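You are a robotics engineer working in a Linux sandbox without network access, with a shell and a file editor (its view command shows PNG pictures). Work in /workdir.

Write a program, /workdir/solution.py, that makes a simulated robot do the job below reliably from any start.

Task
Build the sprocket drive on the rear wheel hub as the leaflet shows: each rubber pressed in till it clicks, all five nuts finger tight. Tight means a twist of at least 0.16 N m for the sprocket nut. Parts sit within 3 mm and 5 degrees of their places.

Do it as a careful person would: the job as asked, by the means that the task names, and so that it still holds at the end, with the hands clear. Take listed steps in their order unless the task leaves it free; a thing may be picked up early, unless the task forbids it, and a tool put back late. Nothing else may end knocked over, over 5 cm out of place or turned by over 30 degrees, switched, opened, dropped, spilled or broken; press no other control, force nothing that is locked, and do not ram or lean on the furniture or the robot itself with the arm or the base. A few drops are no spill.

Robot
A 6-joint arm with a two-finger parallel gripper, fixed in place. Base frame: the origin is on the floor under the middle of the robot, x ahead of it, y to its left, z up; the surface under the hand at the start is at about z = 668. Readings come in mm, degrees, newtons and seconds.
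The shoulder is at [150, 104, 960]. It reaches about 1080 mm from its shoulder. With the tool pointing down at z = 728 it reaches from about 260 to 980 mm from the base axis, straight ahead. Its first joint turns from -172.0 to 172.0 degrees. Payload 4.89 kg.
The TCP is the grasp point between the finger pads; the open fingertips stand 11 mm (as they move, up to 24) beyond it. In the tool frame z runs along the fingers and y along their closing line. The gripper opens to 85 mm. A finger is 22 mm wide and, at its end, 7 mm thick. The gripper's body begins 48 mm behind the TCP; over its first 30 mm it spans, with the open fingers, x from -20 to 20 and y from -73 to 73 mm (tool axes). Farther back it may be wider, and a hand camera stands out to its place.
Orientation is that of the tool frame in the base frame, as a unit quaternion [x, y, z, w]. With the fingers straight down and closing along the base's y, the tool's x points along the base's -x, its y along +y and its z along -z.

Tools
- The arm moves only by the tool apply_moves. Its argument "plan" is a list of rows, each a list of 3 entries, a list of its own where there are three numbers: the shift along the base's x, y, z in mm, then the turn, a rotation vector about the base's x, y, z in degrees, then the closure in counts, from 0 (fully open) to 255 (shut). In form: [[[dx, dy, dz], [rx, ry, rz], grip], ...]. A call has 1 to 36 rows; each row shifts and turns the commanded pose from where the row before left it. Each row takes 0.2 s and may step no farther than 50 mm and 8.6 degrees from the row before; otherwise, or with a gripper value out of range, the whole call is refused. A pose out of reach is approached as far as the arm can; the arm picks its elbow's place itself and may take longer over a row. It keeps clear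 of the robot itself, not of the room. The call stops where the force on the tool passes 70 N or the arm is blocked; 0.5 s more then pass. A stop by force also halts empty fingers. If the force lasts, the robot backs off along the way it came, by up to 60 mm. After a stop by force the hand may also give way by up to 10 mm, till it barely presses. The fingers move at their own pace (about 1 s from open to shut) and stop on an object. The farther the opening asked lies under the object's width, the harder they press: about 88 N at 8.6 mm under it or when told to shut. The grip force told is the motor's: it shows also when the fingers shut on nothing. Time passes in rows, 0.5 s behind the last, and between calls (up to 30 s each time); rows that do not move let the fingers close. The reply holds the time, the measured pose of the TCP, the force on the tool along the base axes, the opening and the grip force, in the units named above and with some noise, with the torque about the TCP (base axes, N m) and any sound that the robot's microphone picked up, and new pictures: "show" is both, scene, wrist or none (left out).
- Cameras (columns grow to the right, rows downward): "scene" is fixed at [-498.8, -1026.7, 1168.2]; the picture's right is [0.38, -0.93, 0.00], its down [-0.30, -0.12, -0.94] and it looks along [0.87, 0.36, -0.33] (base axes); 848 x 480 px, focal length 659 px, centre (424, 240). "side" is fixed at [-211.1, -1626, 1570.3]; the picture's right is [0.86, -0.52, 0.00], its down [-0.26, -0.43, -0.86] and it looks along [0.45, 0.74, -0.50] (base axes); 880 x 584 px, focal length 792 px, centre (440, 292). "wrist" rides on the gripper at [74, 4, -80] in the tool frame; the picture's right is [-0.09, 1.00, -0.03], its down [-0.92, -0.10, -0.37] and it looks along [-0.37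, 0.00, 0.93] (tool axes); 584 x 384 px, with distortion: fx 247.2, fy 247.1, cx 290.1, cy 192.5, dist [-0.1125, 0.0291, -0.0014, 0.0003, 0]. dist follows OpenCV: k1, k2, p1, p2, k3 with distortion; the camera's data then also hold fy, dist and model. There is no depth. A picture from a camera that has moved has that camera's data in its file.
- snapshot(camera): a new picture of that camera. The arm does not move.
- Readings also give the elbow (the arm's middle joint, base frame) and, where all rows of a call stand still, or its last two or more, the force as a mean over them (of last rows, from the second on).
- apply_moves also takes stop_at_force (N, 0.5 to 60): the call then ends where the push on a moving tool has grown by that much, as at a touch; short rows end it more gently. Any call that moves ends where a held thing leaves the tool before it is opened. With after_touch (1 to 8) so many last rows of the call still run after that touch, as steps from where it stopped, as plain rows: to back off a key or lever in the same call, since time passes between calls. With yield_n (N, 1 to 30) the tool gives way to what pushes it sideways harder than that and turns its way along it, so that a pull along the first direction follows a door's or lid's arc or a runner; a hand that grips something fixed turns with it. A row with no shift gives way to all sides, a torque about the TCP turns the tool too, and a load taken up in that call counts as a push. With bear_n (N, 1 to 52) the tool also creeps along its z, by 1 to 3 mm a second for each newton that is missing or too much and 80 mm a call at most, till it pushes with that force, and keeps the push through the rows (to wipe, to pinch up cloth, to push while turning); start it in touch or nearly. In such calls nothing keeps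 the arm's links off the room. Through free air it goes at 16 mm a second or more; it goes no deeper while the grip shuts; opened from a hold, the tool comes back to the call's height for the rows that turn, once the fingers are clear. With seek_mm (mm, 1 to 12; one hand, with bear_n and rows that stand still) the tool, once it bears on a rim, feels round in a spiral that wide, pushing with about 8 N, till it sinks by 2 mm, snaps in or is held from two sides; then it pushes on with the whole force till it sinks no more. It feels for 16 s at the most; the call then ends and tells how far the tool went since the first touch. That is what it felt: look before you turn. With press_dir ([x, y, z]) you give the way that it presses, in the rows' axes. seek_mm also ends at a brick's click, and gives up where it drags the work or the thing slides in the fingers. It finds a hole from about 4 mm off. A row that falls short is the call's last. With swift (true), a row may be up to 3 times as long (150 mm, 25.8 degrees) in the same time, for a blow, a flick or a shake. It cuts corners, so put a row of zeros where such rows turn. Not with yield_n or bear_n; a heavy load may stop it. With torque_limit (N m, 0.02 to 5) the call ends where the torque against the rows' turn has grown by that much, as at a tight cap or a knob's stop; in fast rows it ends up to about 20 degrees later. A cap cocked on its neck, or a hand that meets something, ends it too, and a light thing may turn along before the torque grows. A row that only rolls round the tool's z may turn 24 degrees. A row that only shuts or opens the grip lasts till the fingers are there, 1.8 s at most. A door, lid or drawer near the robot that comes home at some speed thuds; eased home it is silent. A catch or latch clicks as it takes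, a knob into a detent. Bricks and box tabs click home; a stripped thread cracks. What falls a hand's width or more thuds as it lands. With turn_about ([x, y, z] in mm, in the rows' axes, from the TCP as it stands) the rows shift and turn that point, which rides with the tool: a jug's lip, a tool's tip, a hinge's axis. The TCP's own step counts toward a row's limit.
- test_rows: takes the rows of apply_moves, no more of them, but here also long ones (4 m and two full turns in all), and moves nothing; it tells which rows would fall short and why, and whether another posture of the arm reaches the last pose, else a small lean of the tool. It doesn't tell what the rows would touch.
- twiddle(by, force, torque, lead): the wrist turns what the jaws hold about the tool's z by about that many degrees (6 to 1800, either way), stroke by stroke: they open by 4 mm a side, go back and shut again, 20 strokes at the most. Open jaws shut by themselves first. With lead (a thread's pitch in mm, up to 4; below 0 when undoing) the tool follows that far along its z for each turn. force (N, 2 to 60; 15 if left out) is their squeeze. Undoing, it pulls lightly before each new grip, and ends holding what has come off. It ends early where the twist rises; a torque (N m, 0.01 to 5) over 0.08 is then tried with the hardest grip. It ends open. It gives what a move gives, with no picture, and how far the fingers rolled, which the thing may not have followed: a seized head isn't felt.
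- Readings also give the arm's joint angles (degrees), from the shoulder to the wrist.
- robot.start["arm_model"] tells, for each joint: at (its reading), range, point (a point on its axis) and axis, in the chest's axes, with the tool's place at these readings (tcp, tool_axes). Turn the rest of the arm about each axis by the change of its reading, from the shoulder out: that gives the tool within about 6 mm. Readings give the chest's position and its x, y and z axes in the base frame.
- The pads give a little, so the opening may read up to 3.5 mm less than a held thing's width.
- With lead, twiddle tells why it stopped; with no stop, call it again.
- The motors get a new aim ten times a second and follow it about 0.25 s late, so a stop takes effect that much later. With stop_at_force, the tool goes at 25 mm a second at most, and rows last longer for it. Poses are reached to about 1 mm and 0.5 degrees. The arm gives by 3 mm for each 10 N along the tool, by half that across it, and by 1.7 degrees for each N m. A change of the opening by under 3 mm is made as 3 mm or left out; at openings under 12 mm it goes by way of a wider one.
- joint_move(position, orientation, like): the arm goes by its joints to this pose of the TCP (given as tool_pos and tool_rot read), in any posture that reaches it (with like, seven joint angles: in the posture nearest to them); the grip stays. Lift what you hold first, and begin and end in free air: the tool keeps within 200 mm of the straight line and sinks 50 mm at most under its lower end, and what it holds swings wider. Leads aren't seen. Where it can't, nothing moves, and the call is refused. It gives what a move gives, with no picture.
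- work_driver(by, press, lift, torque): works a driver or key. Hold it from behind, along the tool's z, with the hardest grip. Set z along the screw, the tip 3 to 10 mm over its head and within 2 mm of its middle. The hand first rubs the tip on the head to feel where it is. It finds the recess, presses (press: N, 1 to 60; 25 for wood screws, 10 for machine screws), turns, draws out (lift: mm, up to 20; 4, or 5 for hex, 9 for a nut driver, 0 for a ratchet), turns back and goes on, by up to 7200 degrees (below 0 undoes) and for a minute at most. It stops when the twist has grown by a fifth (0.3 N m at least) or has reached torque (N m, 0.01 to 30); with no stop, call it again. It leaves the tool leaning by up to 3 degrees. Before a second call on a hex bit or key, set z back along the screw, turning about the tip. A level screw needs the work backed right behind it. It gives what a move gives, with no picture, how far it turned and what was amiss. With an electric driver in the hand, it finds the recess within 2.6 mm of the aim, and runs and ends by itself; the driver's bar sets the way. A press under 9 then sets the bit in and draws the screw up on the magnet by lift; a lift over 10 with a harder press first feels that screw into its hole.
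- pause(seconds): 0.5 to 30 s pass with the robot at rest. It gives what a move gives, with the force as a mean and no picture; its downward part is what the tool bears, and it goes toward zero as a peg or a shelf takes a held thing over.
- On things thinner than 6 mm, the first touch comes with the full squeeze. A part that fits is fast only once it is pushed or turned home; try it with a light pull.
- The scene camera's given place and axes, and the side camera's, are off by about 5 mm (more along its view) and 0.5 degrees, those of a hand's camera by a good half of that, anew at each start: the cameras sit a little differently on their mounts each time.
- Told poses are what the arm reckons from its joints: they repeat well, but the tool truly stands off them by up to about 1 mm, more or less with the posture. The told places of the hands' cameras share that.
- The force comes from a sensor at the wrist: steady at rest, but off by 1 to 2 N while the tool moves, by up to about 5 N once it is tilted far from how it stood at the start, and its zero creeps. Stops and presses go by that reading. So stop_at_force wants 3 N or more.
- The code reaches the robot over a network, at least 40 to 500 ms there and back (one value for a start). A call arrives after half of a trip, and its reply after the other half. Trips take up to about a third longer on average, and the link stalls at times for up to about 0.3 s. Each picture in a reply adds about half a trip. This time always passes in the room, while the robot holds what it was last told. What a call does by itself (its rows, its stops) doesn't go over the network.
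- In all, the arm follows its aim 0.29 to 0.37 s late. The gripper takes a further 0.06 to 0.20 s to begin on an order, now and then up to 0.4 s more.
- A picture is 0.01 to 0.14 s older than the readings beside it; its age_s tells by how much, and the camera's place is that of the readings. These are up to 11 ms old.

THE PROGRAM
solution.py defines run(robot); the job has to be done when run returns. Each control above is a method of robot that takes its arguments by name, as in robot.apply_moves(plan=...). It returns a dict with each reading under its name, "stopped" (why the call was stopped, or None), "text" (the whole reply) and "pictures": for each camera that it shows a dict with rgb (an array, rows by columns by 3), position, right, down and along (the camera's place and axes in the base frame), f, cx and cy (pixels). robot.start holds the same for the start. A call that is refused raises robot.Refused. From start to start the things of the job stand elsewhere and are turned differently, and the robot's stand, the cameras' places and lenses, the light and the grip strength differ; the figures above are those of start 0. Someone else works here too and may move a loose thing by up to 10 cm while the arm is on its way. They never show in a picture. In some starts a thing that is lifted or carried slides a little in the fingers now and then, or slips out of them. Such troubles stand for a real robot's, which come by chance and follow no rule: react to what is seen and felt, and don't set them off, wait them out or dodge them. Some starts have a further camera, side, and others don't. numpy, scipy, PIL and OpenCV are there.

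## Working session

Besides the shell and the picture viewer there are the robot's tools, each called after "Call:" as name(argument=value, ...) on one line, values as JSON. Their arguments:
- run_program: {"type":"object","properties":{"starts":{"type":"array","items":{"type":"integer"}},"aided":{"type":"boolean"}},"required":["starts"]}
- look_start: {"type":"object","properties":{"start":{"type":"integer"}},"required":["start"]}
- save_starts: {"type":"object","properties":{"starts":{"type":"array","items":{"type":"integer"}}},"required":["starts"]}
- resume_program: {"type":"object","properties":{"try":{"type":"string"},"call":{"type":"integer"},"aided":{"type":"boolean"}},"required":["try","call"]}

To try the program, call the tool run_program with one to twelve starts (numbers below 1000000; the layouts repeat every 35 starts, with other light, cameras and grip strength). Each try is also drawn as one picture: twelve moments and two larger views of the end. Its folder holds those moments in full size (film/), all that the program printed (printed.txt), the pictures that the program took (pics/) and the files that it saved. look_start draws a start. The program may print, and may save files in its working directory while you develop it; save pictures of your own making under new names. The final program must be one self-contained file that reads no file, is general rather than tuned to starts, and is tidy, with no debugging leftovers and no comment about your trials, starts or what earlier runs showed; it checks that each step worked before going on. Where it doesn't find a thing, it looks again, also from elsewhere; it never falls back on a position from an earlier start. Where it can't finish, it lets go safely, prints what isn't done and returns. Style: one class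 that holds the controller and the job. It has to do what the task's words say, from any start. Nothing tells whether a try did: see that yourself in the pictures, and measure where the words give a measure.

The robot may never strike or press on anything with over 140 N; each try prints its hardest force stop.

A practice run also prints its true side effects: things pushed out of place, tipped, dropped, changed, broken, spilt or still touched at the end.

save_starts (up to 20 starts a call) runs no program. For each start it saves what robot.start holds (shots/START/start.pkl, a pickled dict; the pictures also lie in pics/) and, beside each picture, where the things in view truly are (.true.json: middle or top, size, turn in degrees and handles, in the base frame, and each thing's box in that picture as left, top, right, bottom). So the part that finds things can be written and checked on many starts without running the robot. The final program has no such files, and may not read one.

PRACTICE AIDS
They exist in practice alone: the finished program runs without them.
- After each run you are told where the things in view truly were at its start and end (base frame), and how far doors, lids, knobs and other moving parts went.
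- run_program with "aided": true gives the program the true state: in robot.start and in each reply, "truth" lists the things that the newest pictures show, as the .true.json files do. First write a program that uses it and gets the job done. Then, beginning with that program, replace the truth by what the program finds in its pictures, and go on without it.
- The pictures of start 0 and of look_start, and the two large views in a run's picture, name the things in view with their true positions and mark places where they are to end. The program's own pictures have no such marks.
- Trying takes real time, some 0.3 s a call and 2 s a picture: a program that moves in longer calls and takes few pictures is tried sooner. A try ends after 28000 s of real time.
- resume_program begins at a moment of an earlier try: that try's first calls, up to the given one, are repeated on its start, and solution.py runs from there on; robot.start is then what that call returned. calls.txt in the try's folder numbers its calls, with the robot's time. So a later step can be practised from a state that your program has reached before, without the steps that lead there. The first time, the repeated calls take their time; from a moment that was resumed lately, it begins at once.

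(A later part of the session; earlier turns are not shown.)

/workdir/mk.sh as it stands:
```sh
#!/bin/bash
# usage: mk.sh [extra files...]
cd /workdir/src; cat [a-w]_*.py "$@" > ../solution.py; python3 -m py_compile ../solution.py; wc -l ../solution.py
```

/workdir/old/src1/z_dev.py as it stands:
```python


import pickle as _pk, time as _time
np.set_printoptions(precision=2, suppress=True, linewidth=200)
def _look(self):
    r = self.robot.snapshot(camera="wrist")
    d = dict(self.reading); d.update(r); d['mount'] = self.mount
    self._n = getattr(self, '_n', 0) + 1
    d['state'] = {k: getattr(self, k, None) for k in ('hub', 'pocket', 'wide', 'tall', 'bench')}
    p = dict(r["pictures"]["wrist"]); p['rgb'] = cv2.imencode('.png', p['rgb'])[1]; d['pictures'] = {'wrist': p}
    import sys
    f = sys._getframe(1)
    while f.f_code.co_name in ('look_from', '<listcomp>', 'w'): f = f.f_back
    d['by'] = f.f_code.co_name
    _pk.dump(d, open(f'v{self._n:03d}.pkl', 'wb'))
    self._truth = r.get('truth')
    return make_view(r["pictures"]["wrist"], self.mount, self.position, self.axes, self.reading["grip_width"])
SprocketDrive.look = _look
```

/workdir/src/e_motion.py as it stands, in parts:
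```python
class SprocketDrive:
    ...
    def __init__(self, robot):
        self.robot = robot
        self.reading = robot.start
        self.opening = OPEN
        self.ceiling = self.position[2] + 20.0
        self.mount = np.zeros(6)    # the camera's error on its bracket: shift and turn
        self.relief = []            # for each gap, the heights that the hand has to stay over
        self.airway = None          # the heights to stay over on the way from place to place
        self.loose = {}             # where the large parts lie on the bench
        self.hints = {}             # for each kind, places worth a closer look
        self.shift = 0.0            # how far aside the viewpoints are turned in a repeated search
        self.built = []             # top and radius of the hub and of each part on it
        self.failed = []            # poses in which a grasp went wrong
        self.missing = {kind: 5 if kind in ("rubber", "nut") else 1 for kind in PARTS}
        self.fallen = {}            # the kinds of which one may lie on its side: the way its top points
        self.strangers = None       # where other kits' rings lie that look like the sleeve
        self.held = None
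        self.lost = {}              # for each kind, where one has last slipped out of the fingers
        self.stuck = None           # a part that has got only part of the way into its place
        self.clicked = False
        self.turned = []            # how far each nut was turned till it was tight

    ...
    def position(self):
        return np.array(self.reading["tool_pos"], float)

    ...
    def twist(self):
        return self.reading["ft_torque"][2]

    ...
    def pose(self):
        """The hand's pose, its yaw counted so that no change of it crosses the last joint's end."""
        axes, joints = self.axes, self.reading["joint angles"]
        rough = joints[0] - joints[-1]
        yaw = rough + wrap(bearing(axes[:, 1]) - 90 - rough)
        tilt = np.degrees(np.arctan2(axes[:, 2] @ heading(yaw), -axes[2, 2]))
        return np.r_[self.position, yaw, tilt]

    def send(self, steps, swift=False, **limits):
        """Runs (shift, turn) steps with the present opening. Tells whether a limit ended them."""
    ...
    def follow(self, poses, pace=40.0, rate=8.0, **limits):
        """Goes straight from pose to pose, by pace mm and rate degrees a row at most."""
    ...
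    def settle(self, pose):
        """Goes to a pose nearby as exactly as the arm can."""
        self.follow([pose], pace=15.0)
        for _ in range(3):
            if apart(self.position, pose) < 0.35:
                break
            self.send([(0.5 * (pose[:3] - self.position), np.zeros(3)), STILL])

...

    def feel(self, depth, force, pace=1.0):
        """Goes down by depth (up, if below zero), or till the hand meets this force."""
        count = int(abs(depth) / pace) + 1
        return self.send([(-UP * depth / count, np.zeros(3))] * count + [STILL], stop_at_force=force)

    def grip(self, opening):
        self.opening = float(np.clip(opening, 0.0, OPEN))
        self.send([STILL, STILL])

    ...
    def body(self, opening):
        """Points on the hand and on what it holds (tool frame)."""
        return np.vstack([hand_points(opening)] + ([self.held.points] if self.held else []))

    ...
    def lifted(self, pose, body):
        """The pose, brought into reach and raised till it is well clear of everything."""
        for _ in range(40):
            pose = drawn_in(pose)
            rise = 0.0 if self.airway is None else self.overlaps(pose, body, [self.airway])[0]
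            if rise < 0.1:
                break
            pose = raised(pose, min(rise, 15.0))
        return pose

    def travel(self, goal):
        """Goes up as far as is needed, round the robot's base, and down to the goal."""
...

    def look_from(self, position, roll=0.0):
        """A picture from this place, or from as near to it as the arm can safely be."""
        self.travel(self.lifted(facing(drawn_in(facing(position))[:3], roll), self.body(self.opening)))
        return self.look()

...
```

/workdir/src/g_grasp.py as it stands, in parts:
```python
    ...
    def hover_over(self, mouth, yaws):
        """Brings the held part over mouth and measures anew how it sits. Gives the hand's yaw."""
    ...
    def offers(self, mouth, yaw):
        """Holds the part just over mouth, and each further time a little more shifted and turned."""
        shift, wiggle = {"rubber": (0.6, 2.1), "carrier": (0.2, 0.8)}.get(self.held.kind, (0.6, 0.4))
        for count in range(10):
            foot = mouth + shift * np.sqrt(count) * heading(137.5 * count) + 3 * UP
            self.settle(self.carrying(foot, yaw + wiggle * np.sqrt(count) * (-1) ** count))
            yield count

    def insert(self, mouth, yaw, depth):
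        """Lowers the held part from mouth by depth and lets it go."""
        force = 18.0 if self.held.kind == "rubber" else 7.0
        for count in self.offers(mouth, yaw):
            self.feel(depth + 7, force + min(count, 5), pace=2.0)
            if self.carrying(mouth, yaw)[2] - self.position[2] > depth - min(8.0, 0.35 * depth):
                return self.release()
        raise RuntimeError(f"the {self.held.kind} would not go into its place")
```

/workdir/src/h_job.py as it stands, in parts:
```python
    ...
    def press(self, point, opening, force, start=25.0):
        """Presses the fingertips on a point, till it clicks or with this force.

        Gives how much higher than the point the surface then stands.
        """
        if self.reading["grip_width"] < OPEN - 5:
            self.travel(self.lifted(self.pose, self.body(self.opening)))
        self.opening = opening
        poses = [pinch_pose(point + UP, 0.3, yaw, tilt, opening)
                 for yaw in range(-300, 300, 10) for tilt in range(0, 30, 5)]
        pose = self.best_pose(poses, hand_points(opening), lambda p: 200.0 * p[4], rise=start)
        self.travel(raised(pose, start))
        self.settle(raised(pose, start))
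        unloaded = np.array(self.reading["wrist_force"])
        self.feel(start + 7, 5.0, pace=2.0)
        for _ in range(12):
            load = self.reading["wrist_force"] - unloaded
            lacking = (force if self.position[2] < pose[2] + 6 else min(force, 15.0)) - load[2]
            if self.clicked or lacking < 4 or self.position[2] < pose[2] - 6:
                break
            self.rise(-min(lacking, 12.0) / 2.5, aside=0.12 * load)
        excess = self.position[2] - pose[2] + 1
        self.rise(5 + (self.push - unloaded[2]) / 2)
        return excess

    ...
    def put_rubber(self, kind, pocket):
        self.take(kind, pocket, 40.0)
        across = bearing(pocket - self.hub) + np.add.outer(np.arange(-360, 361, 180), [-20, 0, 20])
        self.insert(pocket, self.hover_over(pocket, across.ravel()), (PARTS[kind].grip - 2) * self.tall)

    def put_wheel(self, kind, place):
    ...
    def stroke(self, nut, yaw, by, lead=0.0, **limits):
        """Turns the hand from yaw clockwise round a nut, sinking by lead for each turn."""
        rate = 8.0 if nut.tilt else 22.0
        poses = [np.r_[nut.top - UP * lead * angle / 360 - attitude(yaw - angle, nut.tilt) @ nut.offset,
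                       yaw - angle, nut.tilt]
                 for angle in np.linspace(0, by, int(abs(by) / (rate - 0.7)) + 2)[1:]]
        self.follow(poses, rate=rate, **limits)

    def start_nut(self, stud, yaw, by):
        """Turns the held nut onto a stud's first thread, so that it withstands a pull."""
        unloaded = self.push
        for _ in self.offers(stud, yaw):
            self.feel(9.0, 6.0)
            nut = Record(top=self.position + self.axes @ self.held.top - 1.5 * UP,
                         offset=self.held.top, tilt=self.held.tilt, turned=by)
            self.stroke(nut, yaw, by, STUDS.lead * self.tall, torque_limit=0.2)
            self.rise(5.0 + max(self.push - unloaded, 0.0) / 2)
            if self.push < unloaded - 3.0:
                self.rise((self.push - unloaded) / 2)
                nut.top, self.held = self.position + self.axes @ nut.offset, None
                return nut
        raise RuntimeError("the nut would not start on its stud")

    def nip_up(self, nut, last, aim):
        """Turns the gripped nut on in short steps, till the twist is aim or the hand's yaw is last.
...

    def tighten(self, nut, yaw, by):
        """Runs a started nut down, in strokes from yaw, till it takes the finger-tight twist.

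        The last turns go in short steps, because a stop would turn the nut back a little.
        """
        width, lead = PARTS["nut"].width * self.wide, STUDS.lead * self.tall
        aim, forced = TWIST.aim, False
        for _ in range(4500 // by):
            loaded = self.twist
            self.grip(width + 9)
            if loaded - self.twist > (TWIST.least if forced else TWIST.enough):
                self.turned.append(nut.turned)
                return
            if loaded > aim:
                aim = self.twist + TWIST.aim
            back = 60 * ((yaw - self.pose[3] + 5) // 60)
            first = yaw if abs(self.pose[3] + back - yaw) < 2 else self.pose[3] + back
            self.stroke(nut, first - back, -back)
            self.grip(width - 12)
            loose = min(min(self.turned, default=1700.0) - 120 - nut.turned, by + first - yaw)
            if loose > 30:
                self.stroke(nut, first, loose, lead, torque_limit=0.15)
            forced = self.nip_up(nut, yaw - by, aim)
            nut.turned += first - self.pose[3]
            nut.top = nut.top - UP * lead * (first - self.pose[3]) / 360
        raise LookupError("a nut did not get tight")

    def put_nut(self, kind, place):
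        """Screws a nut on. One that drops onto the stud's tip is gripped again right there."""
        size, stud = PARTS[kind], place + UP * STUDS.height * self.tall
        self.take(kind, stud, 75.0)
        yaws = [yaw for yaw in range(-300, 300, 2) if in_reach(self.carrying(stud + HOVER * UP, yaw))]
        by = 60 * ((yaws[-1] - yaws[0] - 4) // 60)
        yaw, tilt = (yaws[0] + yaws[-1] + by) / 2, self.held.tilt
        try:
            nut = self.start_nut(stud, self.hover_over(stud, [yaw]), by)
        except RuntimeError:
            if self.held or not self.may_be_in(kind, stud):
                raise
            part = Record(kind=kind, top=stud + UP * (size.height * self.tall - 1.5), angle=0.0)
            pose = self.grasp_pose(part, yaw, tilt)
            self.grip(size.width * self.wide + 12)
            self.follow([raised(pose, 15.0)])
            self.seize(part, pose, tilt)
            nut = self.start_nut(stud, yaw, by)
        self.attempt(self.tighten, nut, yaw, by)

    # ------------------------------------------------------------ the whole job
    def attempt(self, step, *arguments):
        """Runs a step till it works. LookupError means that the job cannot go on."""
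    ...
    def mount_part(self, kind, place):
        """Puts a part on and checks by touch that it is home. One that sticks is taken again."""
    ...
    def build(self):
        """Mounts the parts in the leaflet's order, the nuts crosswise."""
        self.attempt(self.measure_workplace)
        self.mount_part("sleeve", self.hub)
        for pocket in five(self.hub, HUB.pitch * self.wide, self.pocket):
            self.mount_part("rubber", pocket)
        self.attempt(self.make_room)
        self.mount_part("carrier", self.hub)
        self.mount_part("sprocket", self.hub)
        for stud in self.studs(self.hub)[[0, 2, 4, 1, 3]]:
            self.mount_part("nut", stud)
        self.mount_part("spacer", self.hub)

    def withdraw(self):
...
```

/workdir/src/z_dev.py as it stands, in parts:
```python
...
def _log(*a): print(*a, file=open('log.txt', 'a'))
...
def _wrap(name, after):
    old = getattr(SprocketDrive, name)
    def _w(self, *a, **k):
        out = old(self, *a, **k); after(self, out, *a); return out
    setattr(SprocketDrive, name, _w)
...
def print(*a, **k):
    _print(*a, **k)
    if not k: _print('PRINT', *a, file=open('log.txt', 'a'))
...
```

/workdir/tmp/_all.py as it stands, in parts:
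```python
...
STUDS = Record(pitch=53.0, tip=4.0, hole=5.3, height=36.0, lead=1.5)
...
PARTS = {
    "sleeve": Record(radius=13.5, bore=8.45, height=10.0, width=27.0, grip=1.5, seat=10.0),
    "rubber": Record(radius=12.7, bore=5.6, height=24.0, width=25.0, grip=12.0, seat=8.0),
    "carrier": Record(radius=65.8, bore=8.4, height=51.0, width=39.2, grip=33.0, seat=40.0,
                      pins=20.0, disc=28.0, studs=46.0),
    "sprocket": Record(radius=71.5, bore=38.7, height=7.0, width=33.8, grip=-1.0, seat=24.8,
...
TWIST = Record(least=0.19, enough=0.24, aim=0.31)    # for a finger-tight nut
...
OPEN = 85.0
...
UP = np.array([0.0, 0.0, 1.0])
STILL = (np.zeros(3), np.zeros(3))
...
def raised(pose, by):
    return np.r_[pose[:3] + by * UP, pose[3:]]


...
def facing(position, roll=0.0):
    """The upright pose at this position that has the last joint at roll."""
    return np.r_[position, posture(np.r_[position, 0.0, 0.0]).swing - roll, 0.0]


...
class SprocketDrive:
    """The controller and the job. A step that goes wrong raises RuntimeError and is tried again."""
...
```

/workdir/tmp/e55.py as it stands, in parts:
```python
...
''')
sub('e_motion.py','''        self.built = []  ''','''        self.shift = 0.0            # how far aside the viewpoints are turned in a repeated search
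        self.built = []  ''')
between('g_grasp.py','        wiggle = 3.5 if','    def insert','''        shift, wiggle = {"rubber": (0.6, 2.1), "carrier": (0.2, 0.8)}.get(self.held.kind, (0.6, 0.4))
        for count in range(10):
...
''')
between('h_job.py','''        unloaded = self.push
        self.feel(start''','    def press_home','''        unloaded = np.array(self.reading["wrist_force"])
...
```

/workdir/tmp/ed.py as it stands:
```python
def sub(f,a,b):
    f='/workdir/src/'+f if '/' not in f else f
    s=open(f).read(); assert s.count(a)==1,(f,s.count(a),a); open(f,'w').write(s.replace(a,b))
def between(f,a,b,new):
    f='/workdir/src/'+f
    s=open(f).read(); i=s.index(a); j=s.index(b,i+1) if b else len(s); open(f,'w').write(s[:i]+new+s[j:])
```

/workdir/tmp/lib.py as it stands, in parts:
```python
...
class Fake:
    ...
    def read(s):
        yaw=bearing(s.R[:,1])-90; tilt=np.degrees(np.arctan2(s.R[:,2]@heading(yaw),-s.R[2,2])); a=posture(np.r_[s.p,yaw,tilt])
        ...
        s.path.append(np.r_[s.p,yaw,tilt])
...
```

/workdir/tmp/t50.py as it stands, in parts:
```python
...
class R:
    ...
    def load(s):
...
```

```bash
cd /workdir && cat ins.py; cat > tmp/t63.py <<'E'
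import glob,pickle,numpy as np,os,sys,re
from scipy.spatial.transform import Rotation as R
np.set_printoptions(precision=1,suppress=True)
for p in sorted(sum([glob.glob('/workdir/runs/'+a+'*') for a in sys.argv[1:]],[])):
    L=open(p+'/log.txt').read().split('\n'); print(os.path.basename(p))
    for i,l in enumerate(L):
        g=re.match(r'\s+look (v\d+) put_rubber>hover_over',l)
        if not g: continue
        d=pickle.load(open(f'{p}/{g[1]}.pkl','rb')); A=R.from_quat(d['tool_rot']).as_matrix(); st=d['state']
        top=np.array(d['tool_pos'])+A@d['held']['top']
        T=[t for t in d.get('truth') or [] if t['name']=='cush rubber']
        n=0
        for m in L[i+1:]:
            if 'insert>feel' in m: n+=1
            if 'release' in m or 'PRINT' in m: break
        me=re.search(r'q(\S+) d\[([^]]*)\]',L[i+1]); mt=np.array(me[2].split(),float)+st['hub']
        s=''
        if T:
            t=min(T,key=lambda t:np.linalg.norm(np.array(t['centre'])-top)); e=(np.array(t['centre'])+[0,0,12*st['tall']]-top)@A
            s=f"true-pred(tool) {e} tilt {t.get('tilt')} yaw-pocket {(t['yaw']-st['pocket'])%36:.0f}"
        print(f"   n{n} wide{st['wide']:.2f} w{d['grip_width']} f{d['finger_force']:.0f} tilt{d['held']['tilt']:.0f} q{me[1]} meas-pred {(mt-top)@A}",s)
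E
python3 tmp/t63.py 026
```

```text
import re,sys,glob,numpy as np
for r in sorted(sum([glob.glob(f'/workdir/runs/{a}*') for a in sys.argv[1:]],[])):
    out='';
    for l in open(r+'/log.txt'):
        g=re.match(r'(\d+) t(\d+) (\S+) d\[([^]]*)\] j(\S+) F(\[[^]]*\]) T(\[[^]]*\]) w(\S+) f(\S+)(.*)',l)
        if not g: continue
        z=float(g[4].split()[2]); F=eval(g[6])
        if 'put_rubber>hover_over' in g[3]: z0=z-10; out+=' |'
        if 'put_rubber>insert>feel' in g[3]: out+=f" {z0-z:.1f}"+('s' if 'STOP' in l else f'/{F[2]:.0f}')
        if 'snap' in l: out+=f' ({F[2]:.0f},{np.hypot(*F[:2]):.0f})'
    print(r.split('/')[-1][4:],out.replace('| |','|'))
026_start160
   n1 wide1.00 w25.6 f46 tilt0 q0.86 meas-pred [0.4 0.4 0. ] true-pred(tool) [-1.3 -0.2  0.5] tilt 1 yaw-pocket 12
   n2 wide1.00 w25.6 f47 tilt0 q0.59 meas-pred [-0.2 -0.1 -0. ] true-pred(tool) [-0.5  0.4  0.7] tilt 0 yaw-pocket 26
   n1 wide1.00 w26.0 f46 tilt0 q0.42 meas-pred [-0.  -0.3 -0. ] true-pred(tool) [-0.5 -0.2  0.1] tilt 0 yaw-pocket 15
   n1 wide1.00 w25.2 f47 tilt0 q0.75 meas-pred [-0.   0.1  0. ] true-pred(tool) [-0.7  0.6 -0.1] tilt 0 yaw-pocket 3
   n1 wide1.00 w25.6 f47 tilt0 q0.54 meas-pred [-0.2 -0.1 -0. ] true-pred(tool) [-0.2 -0.4  0.5] tilt 1 yaw-pocket 27
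026_start163
   n1 wide0.91 w23.6 f31 tilt0 q0.57 meas-pred [-0.7  0.1  0. ] true-pred(tool) [-1.1 -0.6  0.9] tilt 1 yaw-pocket 23
   n10 wide0.91 w23.2 f31 tilt0 q0.43 meas-pred [-0.2  0.  -0. ] true-pred(tool) [-0.8 -0.1  0.7] tilt 0 yaw-pocket 4
   n1 wide0.91 w23.2 f31 tilt0 q0.88 meas-pred [0.4 0.1 0. ] true-pred(tool) [-1.  -0.1  0.2] tilt 1 yaw-pocket 13
   n5 wide0.91 w22.8 f31 tilt0 q0.60 meas-pred [-0.2  0.4 -0. ] true-pred(tool) [-0.8  0.3  0.1] tilt 1 yaw-pocket 32
   n10 wide0.91 w22.8 f31 tilt0 q0.65 meas-pred [-0.3  0.1 -0. ] true-pred(tool) [-0.6  0.2  0.8] tilt 0 yaw-pocket 2
   n1 wide0.91 w22.3 f31 tilt0 q0.59 meas-pred [-0.2 -0.1  0. ] true-pred(tool) [-0.9 -0.3  0.2] tilt 0 yaw-pocket 0
   n1 wide0.91 w23.6 f31 tilt0 q0.65 meas-pred [ 0.3 -0.   0. ] true-pred(tool) [-0.3 -0.6 -0. ] tilt 0 yaw-pocket 12
026_start174
   n1 wide1.12 w25.2 f51 tilt0 q0.51 meas-pred [ 0.2 -0.9 -0. ] true-pred(tool) [-1.  -0.5  0.9] tilt 0 yaw-pocket 26
   n1 wide1.12 w28.4 f60 tilt0 q0.46 meas-pred [-0.2 -0.5 -0. ] true-pred(tool) [-0.6 -1.1  0.2] tilt 1 yaw-pocket 34
   n1 wide1.12 w25.2 f51 tilt0 q0.45 meas-pred [-0.3  1.   0. ] true-pred(tool) [-0.7 -0.3  0.3] tilt 0 yaw-pocket 22
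   n3 wide1.12 w27.6 f60 tilt0 q0.54 meas-pred [ 0.1 -0.3  0. ] true-pred(tool) [-0.7  0.6  0.9] tilt 0 yaw-pocket 24
   n1 wide1.12 w28.0 f59 tilt0 q0.70 meas-pred [-0.1  0.1  0. ] true-pred(tool) [-0.6  0.   1. ] tilt 0 yaw-pocket 29
026_start6
   n1 wide0.99 w25.7 f42 tilt0 q0.68 meas-pred [-0.1  0.2  0. ] true-pred(tool) [0.  0.1 0.2] tilt 1 yaw-pocket 14
   n1 wide0.99 w25.0 f42 tilt0 q0.58 meas-pred [-0.1  0.1 -0. ] true-pred(tool) [-0.9  0.2  0.4] tilt 1 yaw-pocket 2
   n2 wide0.99 w25.0 f42 tilt0 q0.41 meas-pred [-0.1  0.   0. ] true-pred(tool) [-0.4  0.  -0. ] tilt 0 yaw-pocket 36
   n1 wide0.99 w25.7 f42 tilt0 q0.69 meas-pred [-0.4 -0.   0. ] true-pred(tool) [ 0.3  0.2 -0.7] tilt 0 yaw-pocket 13
   n1 wide0.99 w25.4 f42 tilt0 q0.73 meas-pred [-0.1 -0.1 -0. ] true-pred(tool) [-0.5 -0.1  0.2] tilt 1 yaw-pocket 4
```

```bash
cd /workdir && python3 - <<'E'
import re,numpy as np,pickle,glob
np.set_printoptions(precision=1,suppress=True)
st=pickle.load(open(sorted(glob.glob('runs/026_start163/v*.pkl'))[-1],'rb'))['state']
print(st['wide'],st['tall'],st['pocket'])
P=[43*st['wide']*np.array([np.cos(a),np.sin(a)]) for a in np.radians(st['pocket']+72*np.arange(5))]
A=open('runs/026_start163/log.txt').read().split('\n'); last=None
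for m in A:
    g=re.match(r'(\d+) t(\d+) (\S+) d\[([^]]*)\] j(\S+) F(\[[^]]*\]) T(\[[^]]*\]) w(\S+) f(\S+)(.*)',m)
    if 'PRINT' in m: print(m)
    if not g: continue
    d=np.array(g[4].split(),float)
    if 'put_rubber>insert>feel' in g[3]:
        k=int(np.argmin([np.linalg.norm(p-d[:2]) for p in P]))
        print(g[2],'pocket',k,'from',last[:2]-P[k],round(last[2],1),'to',d[:2]-P[k],round(d[2],1),'j',g[5],'F',g[6],'w',g[8],g[10][6:24])
    last=d
E
```

```text
0.9136371634314004 0.8848521330283575 67.6931426262249
270 pocket 0 from [-0.4  0.6] 35.7 to [-0.   0.6] 24.0 j 62.0 F [-2.2, 2.9, 10.1] w 23.6 
372 pocket 1 from [-0.6  0.6] 36.0 to [-1.3  0.9] 30.0 j -14.2 F [-1.8, 1.4, 0.0] w 22.8 stopped in row 9: 
380 pocket 1 from [-0.9  0.2] 36.0 to [-1.1  1.3] 29.9 j -11.9 F [-0.5, 0.5, 0.4] w 22.8 stopped in row 9: 
388 pocket 1 from [-0.9 -0.6] 36.1 to [-0.5  0.3] 30.1 j -16.9 F [-3.0, 2.6, 0.3] w 22.8 stopped in row 9: 
396 pocket 1 from [0.2 1.9] 35.6 to [-0.6  1.3] 30.4 j -10.6 F [-0.9, 0.0, 0.8] w 22.8 stopped in row 9: 
404 pocket 1 from [-2.2  0.2] 36.3 to [-1.4  0.8] 28.8 j -18.2 F [-2.7, 5.7, 20.1] w 22.8 
412 pocket 1 from [ 1.7 -1.5] 35.5 to [ 1.5 -1.9] 31.0 j -9.2 F [-0.4, 0.6, 1.1] w 22.8 stopped in row 9: 
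417 pocket 1 from [-0.6  1.7] 35.8 to [-1.3  0.7] 28.8 j -19.0 F [-5.8, 3.5, 21.1] w 22.8 
425 pocket 1 from [-0.4 -2. ] 35.7 to [-0.  -1.4] 30.3 j -8.5 F [0.5, 1.1, 0.4] w 22.8 stopped in row 9: 
433 pocket 1 from [1.9 0.8] 36.1 to [ 1.1 -0.1] 30.2 j -19.9 F [-3.3, 2.2, 21.6] w 22.8 
440 pocket 1 from [-2.2  0.9] 33.8 to [-1.2  1.8] 27.5 j -7.2 F [0.1, 1.2, 1.2] w 22.3 stopped in row 9: 
PRINT Trying again: the rubber would not go into its place.
484 pocket 1 from [ 0.3 -0. ] 37.1 to [0.1 0.2] 23.9 j 146.2 F [-0.8, 1.6, 7.1] w 23.2 
549 pocket 2 from [ 0.3 -0.3] 36.7 to [-0.8 -0.4] 31.5 j -88.7 F [-0.4, 0.3, 1.2] w 22.8 stopped in row 8: 
557 pocket 2 from [-0.8  0.9] 36.6 to [-0.8 -0.6] 31.4 j -86.3 F [-0.3, 0.3, 0.8] w 22.8 stopped in row 9: 
565 pocket 2 from [ 0.2 -1. ] 37.1 to [-0.7 -0.9] 31.6 j -91.6 F [-1.2, 1.5, 0.8] w 22.8 stopped in row 8: 
573 pocket 2 from [-0.1  0.7] 36.6 to [-1.1 -0.2] 31.0 j -85.1 F [-0.5, 0.2, 1.4] w 22.8 stopped in row 9: 
581 pocket 2 from [-2.2 -0.4] 36.8 to [-1.7 -1.1] 25.5 j -92.5 F [-3.1, 1.0, 11.9] w 22.8 
640 pocket 3 from [-0.1  0.5] 35.7 to [-0.2  1.2] 30.2 j 21.9 F [-3.0, 2.4, 0.5] w 22.8 stopped in row 9: 
648 pocket 3 from [-0.3  1.3] 35.5 to [-0.1  1.8] 29.9 j 23.9 F [-0.6, 1.1, 0.4] w 22.8 stopped in row 9: 
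656 pocket 3 from [-0.1 -0. ] 35.7 to [-0.1  0.6] 30.5 j 19.1 F [-0.3, 0.7, 0.9] w 22.8 stopped in row 9: 
664 pocket 3 from [1.3 1.4] 35.9 to [0.4 1.2] 30.8 j 25.4 F [-1.7, 0.7, 0.7] w 22.8 stopped in row 9: 
670 pocket 3 from [-1.2  0.1] 35.6 to [-0.3  0.7] 29.7 j 17.6 F [-3.8, 6.8, 20.7] w 22.8 
678 pocket 3 from [ 1.1 -0.8] 34.3 to [ 0.5 -1.4] 31.1 j 26.1 F [-1.0, 0.5, 0.1] w 22.8 stopped in row 9: 
686 pocket 3 from [-0.4  1. ] 36.2 to [-0.3  1.6] 29.0 j 16.7 F [-4.0, 5.4, 19.9] w 22.8 
694 pocket 3 from [-0.8 -1.8] 35.5 to [ 0.3 -2.1] 30.8 j 27.3 F [-0.1, 1.4, 0.9] w 22.3 stopped in row 9: 
699 pocket 3 from [1.3 0.8] 35.4 to [0.3 0.7] 29.4 j 15.8 F [-1.1, 0.1, 0.8] w 22.3 stopped in row 9: 
707 pocket 3 from [-2.3  0.9] 35.6 to [-0.5  1. ] 28.8 j 28.0 F [1.9, 5.2, 17.9] w 22.3 
PRINT Trying again: the rubber would not go into its place.
754 pocket 3 from [-0.3  0.2] 39.5 to [-0.2 -0.3] 23.9 j -158.6 F [-1.3, 0.3, 3.6] w 22.3 
817 pocket 4 from [0.4 0. ] 36.0 to [0.5 0.2] 24.0 j 133.3 F [-1.9, 2.8, 9.6] w 23.6 
PRINT Trying again: the nut slipped out of the fingers.
PRINT Stopped: experiment over.
PRINT Not home: 3 x nut, 1 x spacer
```

```bash
cd /workdir && python3 tmp/t63.py 017 019 020 021 026 2>&1 | grep -E "^ +n" | awk '{n=substr($1,2); y=$NF; w=substr($2,5); b=int((y%36)/4); c[b]++; s[b]=s[b]" "n"("w")"} END{for(b=0;b<9;b++) print b*4, c[b], s[b]}' | sed -E 's/ 1\([0-9.]+\)/ 1/g'
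```

```text
0 21  2(1.09) 0(1.13) 1 0(0.98) 0(0.98) 4(0.98) 1 10(1.01) 4(1.01) 1 10(1.00) 1 1 1 2(1.08) 1 1 10(0.91) 1 1 2(0.99)
4 7  1 1 1 1 1 10(0.91) 1
8 13  1 1 0(0.97) 0(0.97) 1 1 1 1 1 1 1 1 1
12 15  1 0(0.86) 0(0.86) 1 1 2(0.91) 1 1 1 1 1 1 1 1 1
16 13  1 1 1 2(0.86) 1 10(1.01) 1 1 1 1 1 1 1
20 11  1 2(0.99) 1 5(0.86) 1 1 1 1 1 1 1
24 22  1 1 5(1.09) 1 1 0(0.86) 1 1 1 1 1 1 1 1 1 1 2(0.91) 1 2(1.00) 1 1 3(1.12)
28 17  1 1 10(0.98) 2(0.86) 1 1 1 10(1.01) 1 1 1 1 1 1 1 1 1
32 18  1 2(1.02) 0(1.13) 0(1.13) 1 1 6(0.97) 1 1 2(0.86) 2(0.86) 1 1 1 2(1.13) 1 5(0.91) 1
```

```bash
cd /workdir && cat src/a_head.py && cat tmp/ed.py && cat stats.py
```

```text
"""Builds the sprocket drive on the rear wheel hub, in the leaflet's order.

Sleeve, five cush rubbers, carrier, sprocket, five nuts, spacer. All things are
found with the wrist camera, which is first calibrated on the hub itself.
Lengths are in mm, angles in degrees, forces in N and torques in N m.
A pose of the hand is (x, y, z, yaw, tilt); the tilt is about its closing line.
"""
from itertools import product
from types import SimpleNamespace as Record

import cv2
import numpy as np
from scipy.ndimage import maximum_filter
from scipy.optimize import least_squares
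from scipy.spatial.transform import Rotation

# The kit's proportions. Radii scale with its measured width, heights with its measured height.
HUB = Record(face=68.0, radius=64.0, seal=18.65, pocket=13.15, pitch=43.0, flange=73.0)
AXLE = Record(radius=8.0, tip=5.5, height=58.2)
STUDS = Record(pitch=53.0, tip=4.0, hole=5.3, height=36.0, lead=1.5)
# width: between the pads; grip: fingertips over the underside; seat: top over the hub's face.
PARTS = {
    "sleeve": Record(radius=13.5, bore=8.45, height=10.0, width=27.0, grip=1.5, seat=10.0),
    "rubber": Record(radius=12.7, bore=5.6, height=24.0, width=25.0, grip=12.0, seat=8.0),
    "carrier": Record(radius=65.8, bore=8.4, height=51.0, width=39.2, grip=33.0, seat=40.0,
                      pins=20.0, disc=28.0, studs=46.0),
    "sprocket": Record(radius=71.5, bore=38.7, height=7.0, width=33.8, grip=-1.0, seat=24.8,
                       rest=13.7),
    "nut": Record(radius=8.5, bore=5.2, height=11.0, width=17.0, grip=2.0, seat=36.0),
    "spacer": Record(radius=12.0, bore=8.45, height=14.0, width=24.0, grip=2.0, seat=54.0),
}
LARGE = ("carrier", "sprocket")
TWIST = Record(least=0.19, enough=0.24, aim=0.31)    # for a finger-tight nut

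# The robot.
ARM = Record(root=np.array([60.0, 0.0, 960.0]), offset=134.0, wrist=100.0, hand=242.0,
             straight=817.0, longest=808.0, shortest=170.0, roll=168.0)
CAMERA = np.array([74.0, 4.0, -80.0])
OPEN = 85.0
HOVER = 10.0
TIPPING = {-45: 35, -35: 35, 20: -50, 30: -50}    # tilts between which a held part is tipped over
WIDTHS = [0.0, 8.8, 18.4, 35.2, 52.5, 68.5, OPEN]
COUNTS = [255, 230, 200, 150, 100, 50, 0]

# The map of the bench: its cells, and the gaps kept round things with the cost of not keeping them.
CELL = 2.0
GAPS = {2: 400.0, 4: 60.0, 8: 20.0, 16: 5.0}

UP = np.array([0.0, 0.0, 1.0])
STILL = (np.zeros(3), np.zeros(3))


# ---------------------------------------------------------------- geometry

def heading(angle):
    """Level unit vector(s) at this angle from the base's x."""
    a = np.radians(angle)
    return np.stack([np.cos(a), np.sin(a), np.zeros_like(a)], -1)


def bearing(vector):
    return np.degrees(np.arctan2(vector[1], vector[0]))


def wrap(angle, period=360.0):
    return (angle + period / 2) % period - period / 2


def unit(vectors):
    return vectors / np.maximum(np.linalg.norm(vectors, axis=-1, keepdims=True), 1e-9)


def apart(a, b):
    """Distance as seen from above."""
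    return np.linalg.norm(np.asarray(a)[..., :2] - np.asarray(b)[..., :2], axis=-1)


def at_height(point, z):
    return np.array([point[0], point[1], z], float)


def raised(pose, by):
    return np.r_[pose[:3] + by * UP, pose[3:]]


def five(centre, radius, angle):
    """The five places of a bolt circle."""
    return centre + radius * heading(angle + 72.0 * np.arange(5))


def turn(vector):
    return cv2.Rodrigues(np.radians(np.asarray(vector, float)))[0]


def attitude(yaw, tilt=0.0):
    """Tool axes: fingers down and turned by yaw, then their tips swung away from the camera."""
    return turn(yaw * UP) @ turn([0.0, -tilt, 0.0]) @ np.diag([-1.0, 1.0, -1.0])


# ---------------------------------------------------------------- the robot's shape

def posture(pose):
    """The arm at a pose: its stretch, its first and last joint's angle, and its wrist's links."""
    axes = attitude(*pose[3:])
    wrist = pose[:3] - ARM.hand * axes[:, 2]
    aside = np.degrees(np.arcsin(min(1.0, ARM.offset / apart(wrist, ARM.root))))
    swing = bearing(wrist - ARM.root) - aside
    across = heading(swing + 90.0)
    outward = unit(np.cross(axes[:, 2], across))
    bend = wrist - ARM.wrist * outward
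    forearm = bend - ARM.offset * across
    stretch = np.linalg.norm(forearm - ARM.root)
    elbow = (forearm + ARM.root + UP * np.sqrt(max(ARM.straight ** 2 - stretch ** 2, 0.0))) / 2
    return Record(stretch=stretch, swing=swing,
                  roll=np.degrees(np.arctan2(axes[:, 1] @ outward, -axes[:, 0] @ outward)),
                  links=[(wrist, bend - 25 * outward), (bend, forearm - 25 * across), (forearm, elbow)])


def facing(position, roll=0.0):
    """The upright pose at this position that has the last joint at roll."""
    return np.r_[position, posture(np.r_[position, 0.0, 0.0]).swing - roll, 0.0]


def in_reach(pose):
    arm = posture(pose)
    return (ARM.shortest < arm.stretch < ARM.longest
            and abs(arm.roll) < ARM.roll and abs(arm.swing - pose[3]) < 180)


def drawn_in(pose):
    """The pose, shifted towards the robot as far as its reach demands."""
    pose = np.array(pose, float)
    while posture(pose).stretch > ARM.longest and apart(pose, ARM.root) > 300:
        pose[:3] -= 5.0 * heading(bearing(pose[:3] - ARM.root))
    return pose


def tip_length(opening):
    """How far the fingertips stand beyond the TCP; they swing on an arc."""
    return np.sqrt(57.0 ** 2 - (opening / 2 - 6.5) ** 2) - 33.1


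def pinch_pose(low, depth, yaw, tilt, width):
    """The pose that has the fingers' lowest corners level with the point low, and their pads
    centred over it at depth above that."""
    axes, slant = attitude(yaw, tilt), np.radians(max(abs(tilt), 0.01))
    chord = min(depth / np.tan(slant), 22 / np.cos(slant) - depth * np.tan(slant))
    side = np.copysign(1.0, tilt)
    corner = low - side * heading(yaw) * (chord - depth * np.tan(slant)) / 2
    return np.r_[corner - 11 * side * axes[:, 0] - tip_length(width) * axes[:, 2], yaw, tilt]


def hand_blocks(opening):
    """The fingers, their links and the palm, each as the eight corners of a block (tool frame)."""
    def section(z, half_x, y0, y1):
        return [(x, y, z) for x in (-half_x, half_x) for y in (y0, y1)]

    tip, pad = tip_length(opening), opening / 2
    blocks = [section(-48, 20, -40, 40) + section(-78, 30, -40, 40)]
    for s in (-1, 1):
        blocks.append(section(tip, 11, s * pad, s * (pad + 7))
                      + section(tip - 38, 11, s * pad, s * (pad + 14)))
        blocks.append(section(tip - 38, 17, s * pad, s * (pad + 28))
                      + section(-70, 20, s * 5, s * (64 + 0.22 * pad)))
    return np.array(blocks, float)


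def hand_points(opening):
    """Points all over the fingers, the gripper's body and the camera (tool frame)."""
    camera = list(product((45, 102), (-24, 32), (-115, -68)))
    back = list(product((-60, -38), (-12, 12), (-115, -84)))
    shares = [(1 - s, s) for s in np.linspace(0, 1, 4)]
    blend = np.array([np.einsum("i,j,k", *mix).ravel() for mix in product(shares, repeat=3)])
    body = [42 * heading(np.arange(0, 360, 30)) + z * UP for z in range(-78, -290, -20)]
    return np.vstack([blend @ block for block in [*hand_blocks(opening), camera, back]] + body)


def arm_points(pose):
    """Points on the underside of the wrist and the forearm."""
    around = heading(np.arange(0, 360, 60))
    shell = 48 * np.vstack([around, unit(around - UP), -UP])
    lines = np.vstack([np.linspace(a, b, 10) for a, b in posture(pose).links])
    return (lines[:, None] + shell).reshape(-1, 3)


def sub(f,a,b):
    f='/workdir/src/'+f if '/' not in f else f
    s=open(f).read(); assert s.count(a)==1,(f,s.count(a),a); open(f,'w').write(s.replace(a,b))
def between(f,a,b,new):
    f='/workdir/src/'+f
    s=open(f).read(); i=s.index(a); j=s.index(b,i+1) if b else len(s); open(f,'w').write(s[:i]+new+s[j:])
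import re,sys,glob,numpy as np
for r in sorted(sum([glob.glob(f'/workdir/runs/{a}*') for a in sys.argv[1:]],[])):
    A=open(r+'/log.txt').read().split('\n')
    def FT(l): return eval(re.search(r'F(\[[^]]*\])',l)[1])+eval(re.search(r'T(\[[^]]*\])',l)[1])
    L=[l for l in A if 'tighten>' in l]
    F=np.array([FT(l) for l in L]) if L else np.zeros((1,6))
    fin=[f"{FT(A[i-2])[5]-FT(A[i-1])[5]:.2f}/{l.split()[-1]}" for i,l in enumerate(A) if 'tight reckon' in l]
    ex=[float(l.split()[1]) for l in A if l.startswith('   excess')]
    ok=[e for e in ex if abs(e)<2.5]
    allF=np.array([FT(l) for l in A if re.match(r'\d+ t\d+',l)])
    sv=[l for l in A if l.startswith('   survey')][0].split(']')[1].split()[:2]
    print(r.split('/')[-1],'w%.2f t%.2f'%tuple(map(float,sv)),'side%.0f'%np.hypot(F[:,0],F[:,1]).max(),'Tmin%.2f'%F[:,5].min(),' '.join(fin),'ex%.1f..%.1f'%(min(ok+[9]),max(ok+[-9])),'Fmax%.0f'%np.abs(allF[:,:3]).max(),'pop',sum(l.count('pop') for l in A),'stops',sum('STOP' in l for l in L),'offers',sum('insert>feel' in l for l in A),sum('start_nut>feel' in l for l in A))
```

```bash
cd /workdir/tmp && cat > e56.py <<'E'
from ed import *
# rubber goes in with a twist
between('e_motion.py','    def feel(','    def grip(','''    def feel(self, depth, force, pace=1.0, spin=0.0):
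        """Goes down by depth, turning the held part by spin, or till the hand meets this force."""
        count = int(abs(depth) / pace) + 1
        pivot = dict(turn_about=(self.axes @ self.held.top).tolist()) if spin else {}
        steps = [(-UP * depth / count, UP * spin / count)] * count
        return self.send(steps + [STILL], stop_at_force=force, **pivot)

''')
sub('g_grasp.py','''{"rubber": (0.6, 2.1), "carrier": (0.2, 0.8)}.get(self.held.kind, (0.6, 0.4))''','''(0.2, 0.8) if self.held.kind == "carrier" else (0.6, 0.4)''')
sub('g_grasp.py','''        """Lowers the held part from mouth by depth and lets it go."""
        force = 18.0 if self.held.kind == "rubber" else 7.0
        for count in self.offers(mouth, yaw):
            self.feel(depth + 7, force + min(count, 5), pace=2.0)
''','''        """Lowers the held part from mouth by depth, a rubber with a twist, and lets it go."""
        force, spin = (18.0, 36.0) if self.held.kind == "rubber" else (7.0, 0.0)
        for count in self.offers(mouth, yaw - spin / 2):
            self.feel(depth + 7, force + min(count, 5), pace=2.0, spin=spin)
''')
sub('h_job.py','''        self.insert(pocket, self.hover_over(pocket, across.ravel()), (PARTS[kind].grip - 2) * self.tall)
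''','''        yaw = self.hover_over(pocket, across[abs(across - facing(pocket)[3]) < 145])
        self.insert(pocket, yaw, (PARTS[kind].grip - 2) * self.tall)
''')
# second round of the nuts
sub('e_motion.py','''        self.turned = []            # how far each nut was turned till it was tight''','''        self.nuts = []              # the nuts that have been tightened''')
sub('h_job.py','''offset=self.held.top, tilt=self.held.tilt, turned=by)''','''offset=self.held.top, tilt=self.held.tilt, yaw=yaw, stroke=by, turned=by)''')
sub('h_job.py','''        for _ in range(40):
            by = min(self.pose[3] - last, 16.0, 3 + 45 * (aim - self.twist))
''','''        for count in range(40):
            by = min(self.pose[3] - last, 16.0 if count else 8.0, 3 + 45 * (aim - self.twist))
''')
between('h_job.py','    def tighten(','    def put_nut(','''    def tighten(self, nut):
        """Runs a started nut down, stroke by stroke, till it takes the finger-tight twist.

        The last turns go in short steps, because a stop would turn the nut back a little.
        """
        width, lead = PARTS["nut"].width * self.wide, STUDS.lead * self.tall
        free_run = min((other.turned for other in self.nuts), default=1700.0) - 120
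        aim, forced, last = TWIST.aim, False, nut.yaw - nut.stroke
        for _ in range(4500 // nut.stroke):
            loaded = self.twist
            self.grip(width + 9)
            if loaded - self.twist > (TWIST.least if forced else TWIST.enough):
                nut.pose = self.pose
                return
            if loaded > aim:
                aim = self.twist + TWIST.aim
            back = 60 * ((nut.yaw - self.pose[3] + 5) // 60)
            first = nut.yaw if abs(self.pose[3] + back - nut.yaw) < 2 else self.pose[3] + back
            self.stroke(nut, first - back, -back)
            self.grip(width - 12)
            loose = min(free_run - nut.turned, first - last)
            if loose > 30:
                self.stroke(nut, first, loose, lead, torque_limit=0.15)
            forced = self.nip_up(nut, last, aim)
            nut.turned += first - self.pose[3]
            nut.top = nut.top - UP * lead * (first - self.pose[3]) / 360
        raise LookupError("a nut did not get tight")

    def retighten(self, nut):
        """Grips a tightened nut again and tries its twist. Tells whether it was still tight."""
        before = nut.turned
        self.change_opening(PARTS["nut"].width * self.wide + 9)
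        self.travel(raised(nut.pose, 18.0))
        self.settle(raised(nut.pose, 18.0))
        if self.feel(self.position[2] - nut.pose[2], 5.0, pace=2.0):
            if self.position[2] > nut.pose[2] + 4:
                raise RuntimeError("the hand met something on its way down to a nut")
            self.follow([raised(self.pose, 1.5)])
        self.tighten(nut)
        return nut.turned - before < 25

    def go_round(self):
        """Tries all nuts again, till none has slackened while another one was drawn up."""
        for _ in range(4):
            if all([self.attempt(self.retighten, nut) for nut in self.nuts]):
                return
            print("A nut had slackened; going round once more.")
        raise LookupError("the nuts would not stay tight")

''')
sub('h_job.py','''        self.attempt(self.tighten, nut, yaw, by)
''','''        self.attempt(self.tighten, nut)
        self.nuts.append(nut)
''')
sub('h_job.py','''        if self.reading["grip_width"] < OPEN - 5:
            self.travel(self.lifted(self.pose, self.body(self.opening)))
        self.opening = opening
''','''        self.change_opening(opening)
''')
sub('e_motion.py','''    def look_from(''','''    def change_opening(self, opening):
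        """Takes the empty hand clear of everything; the fingers then move on its further way."""
        if self.reading["grip_width"] < OPEN - 5:
            self.travel(self.lifted(self.pose, self.body(self.opening)))
        self.opening = opening

    def look_from(''')
sub('h_job.py','''            self.mount_part("nut", stud)
''','''            self.mount_part("nut", stud)
        self.go_round()
''')
s=open('/workdir/src/z_dev.py').read()
s+="_wrap('retighten', lambda self, out, nut: _log(f'   retighten {out} turned {nut.turned:.0f}'))\n"
open('/workdir/src/z_dev.py','w').write(s)
E
python3 e56.py && cd .. && grep -n "self.turned\|feel(-" src/[a-w]_*.py; cat src/y_drill.py
```

```text
# practice drill: lets parts go over the hub on purpose to exercise the recovery
_hover = SprocketDrive.hover_over
def _hover2(self, mouth, yaws):
    done = vars(self).setdefault('_fell', []); kind = self.held.kind; n = done.count(kind); done.append(kind)
    yaw = _hover(self, mouth, yaws)
    if n == 0 or (n == 2 and kind in ('rubber', 'nut')):
        if n: self.settle(self.carrying(self.hub + turn(36 * UP) @ (mouth - self.hub) + HOVER * UP, yaw))
        print('DRILL drop', kind, n); self.grip(self.reading['grip_width'] + 6)
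    return yaw
SprocketDrive.hover_over = _hover2
```

```bash
cd /workdir && cat > src/y_exp.py <<'E'


# practice drill: slackens two nuts on purpose before the last round
_round = SprocketDrive.go_round
def _round2(self):
    if int(self.robot.start['tool_pos'][2]) % 2:
        w = PARTS['nut'].width * self.wide
        for nut, by in ((self.nuts[0], 42), (self.nuts[2], 85)):
            self.change_opening(w + 9); self.travel(raised(nut.pose, 18.0)); self.settle(raised(nut.pose, 18.0)); self.feel(18.0, 5.0, pace=2.0)
            yaw = self.pose[3]
            if yaw + by > nut.yaw: self.stroke(nut, yaw, 120); yaw -= 120
            self.grip(w - 12); self.stroke(nut, yaw, -by); self.grip(w + 9); print('DRILL slackened', by)
    _round(self)
SprocketDrive.go_round = _round2
E
./mk.sh y_exp.py z_dev.py; python3 -c "import solution"; df -h /workdir | tail -1; du -sh runs
```

```text
1628 ../solution.py
/dev/vda        252G  7.2G   74G   9% /
5.4G	runs
```

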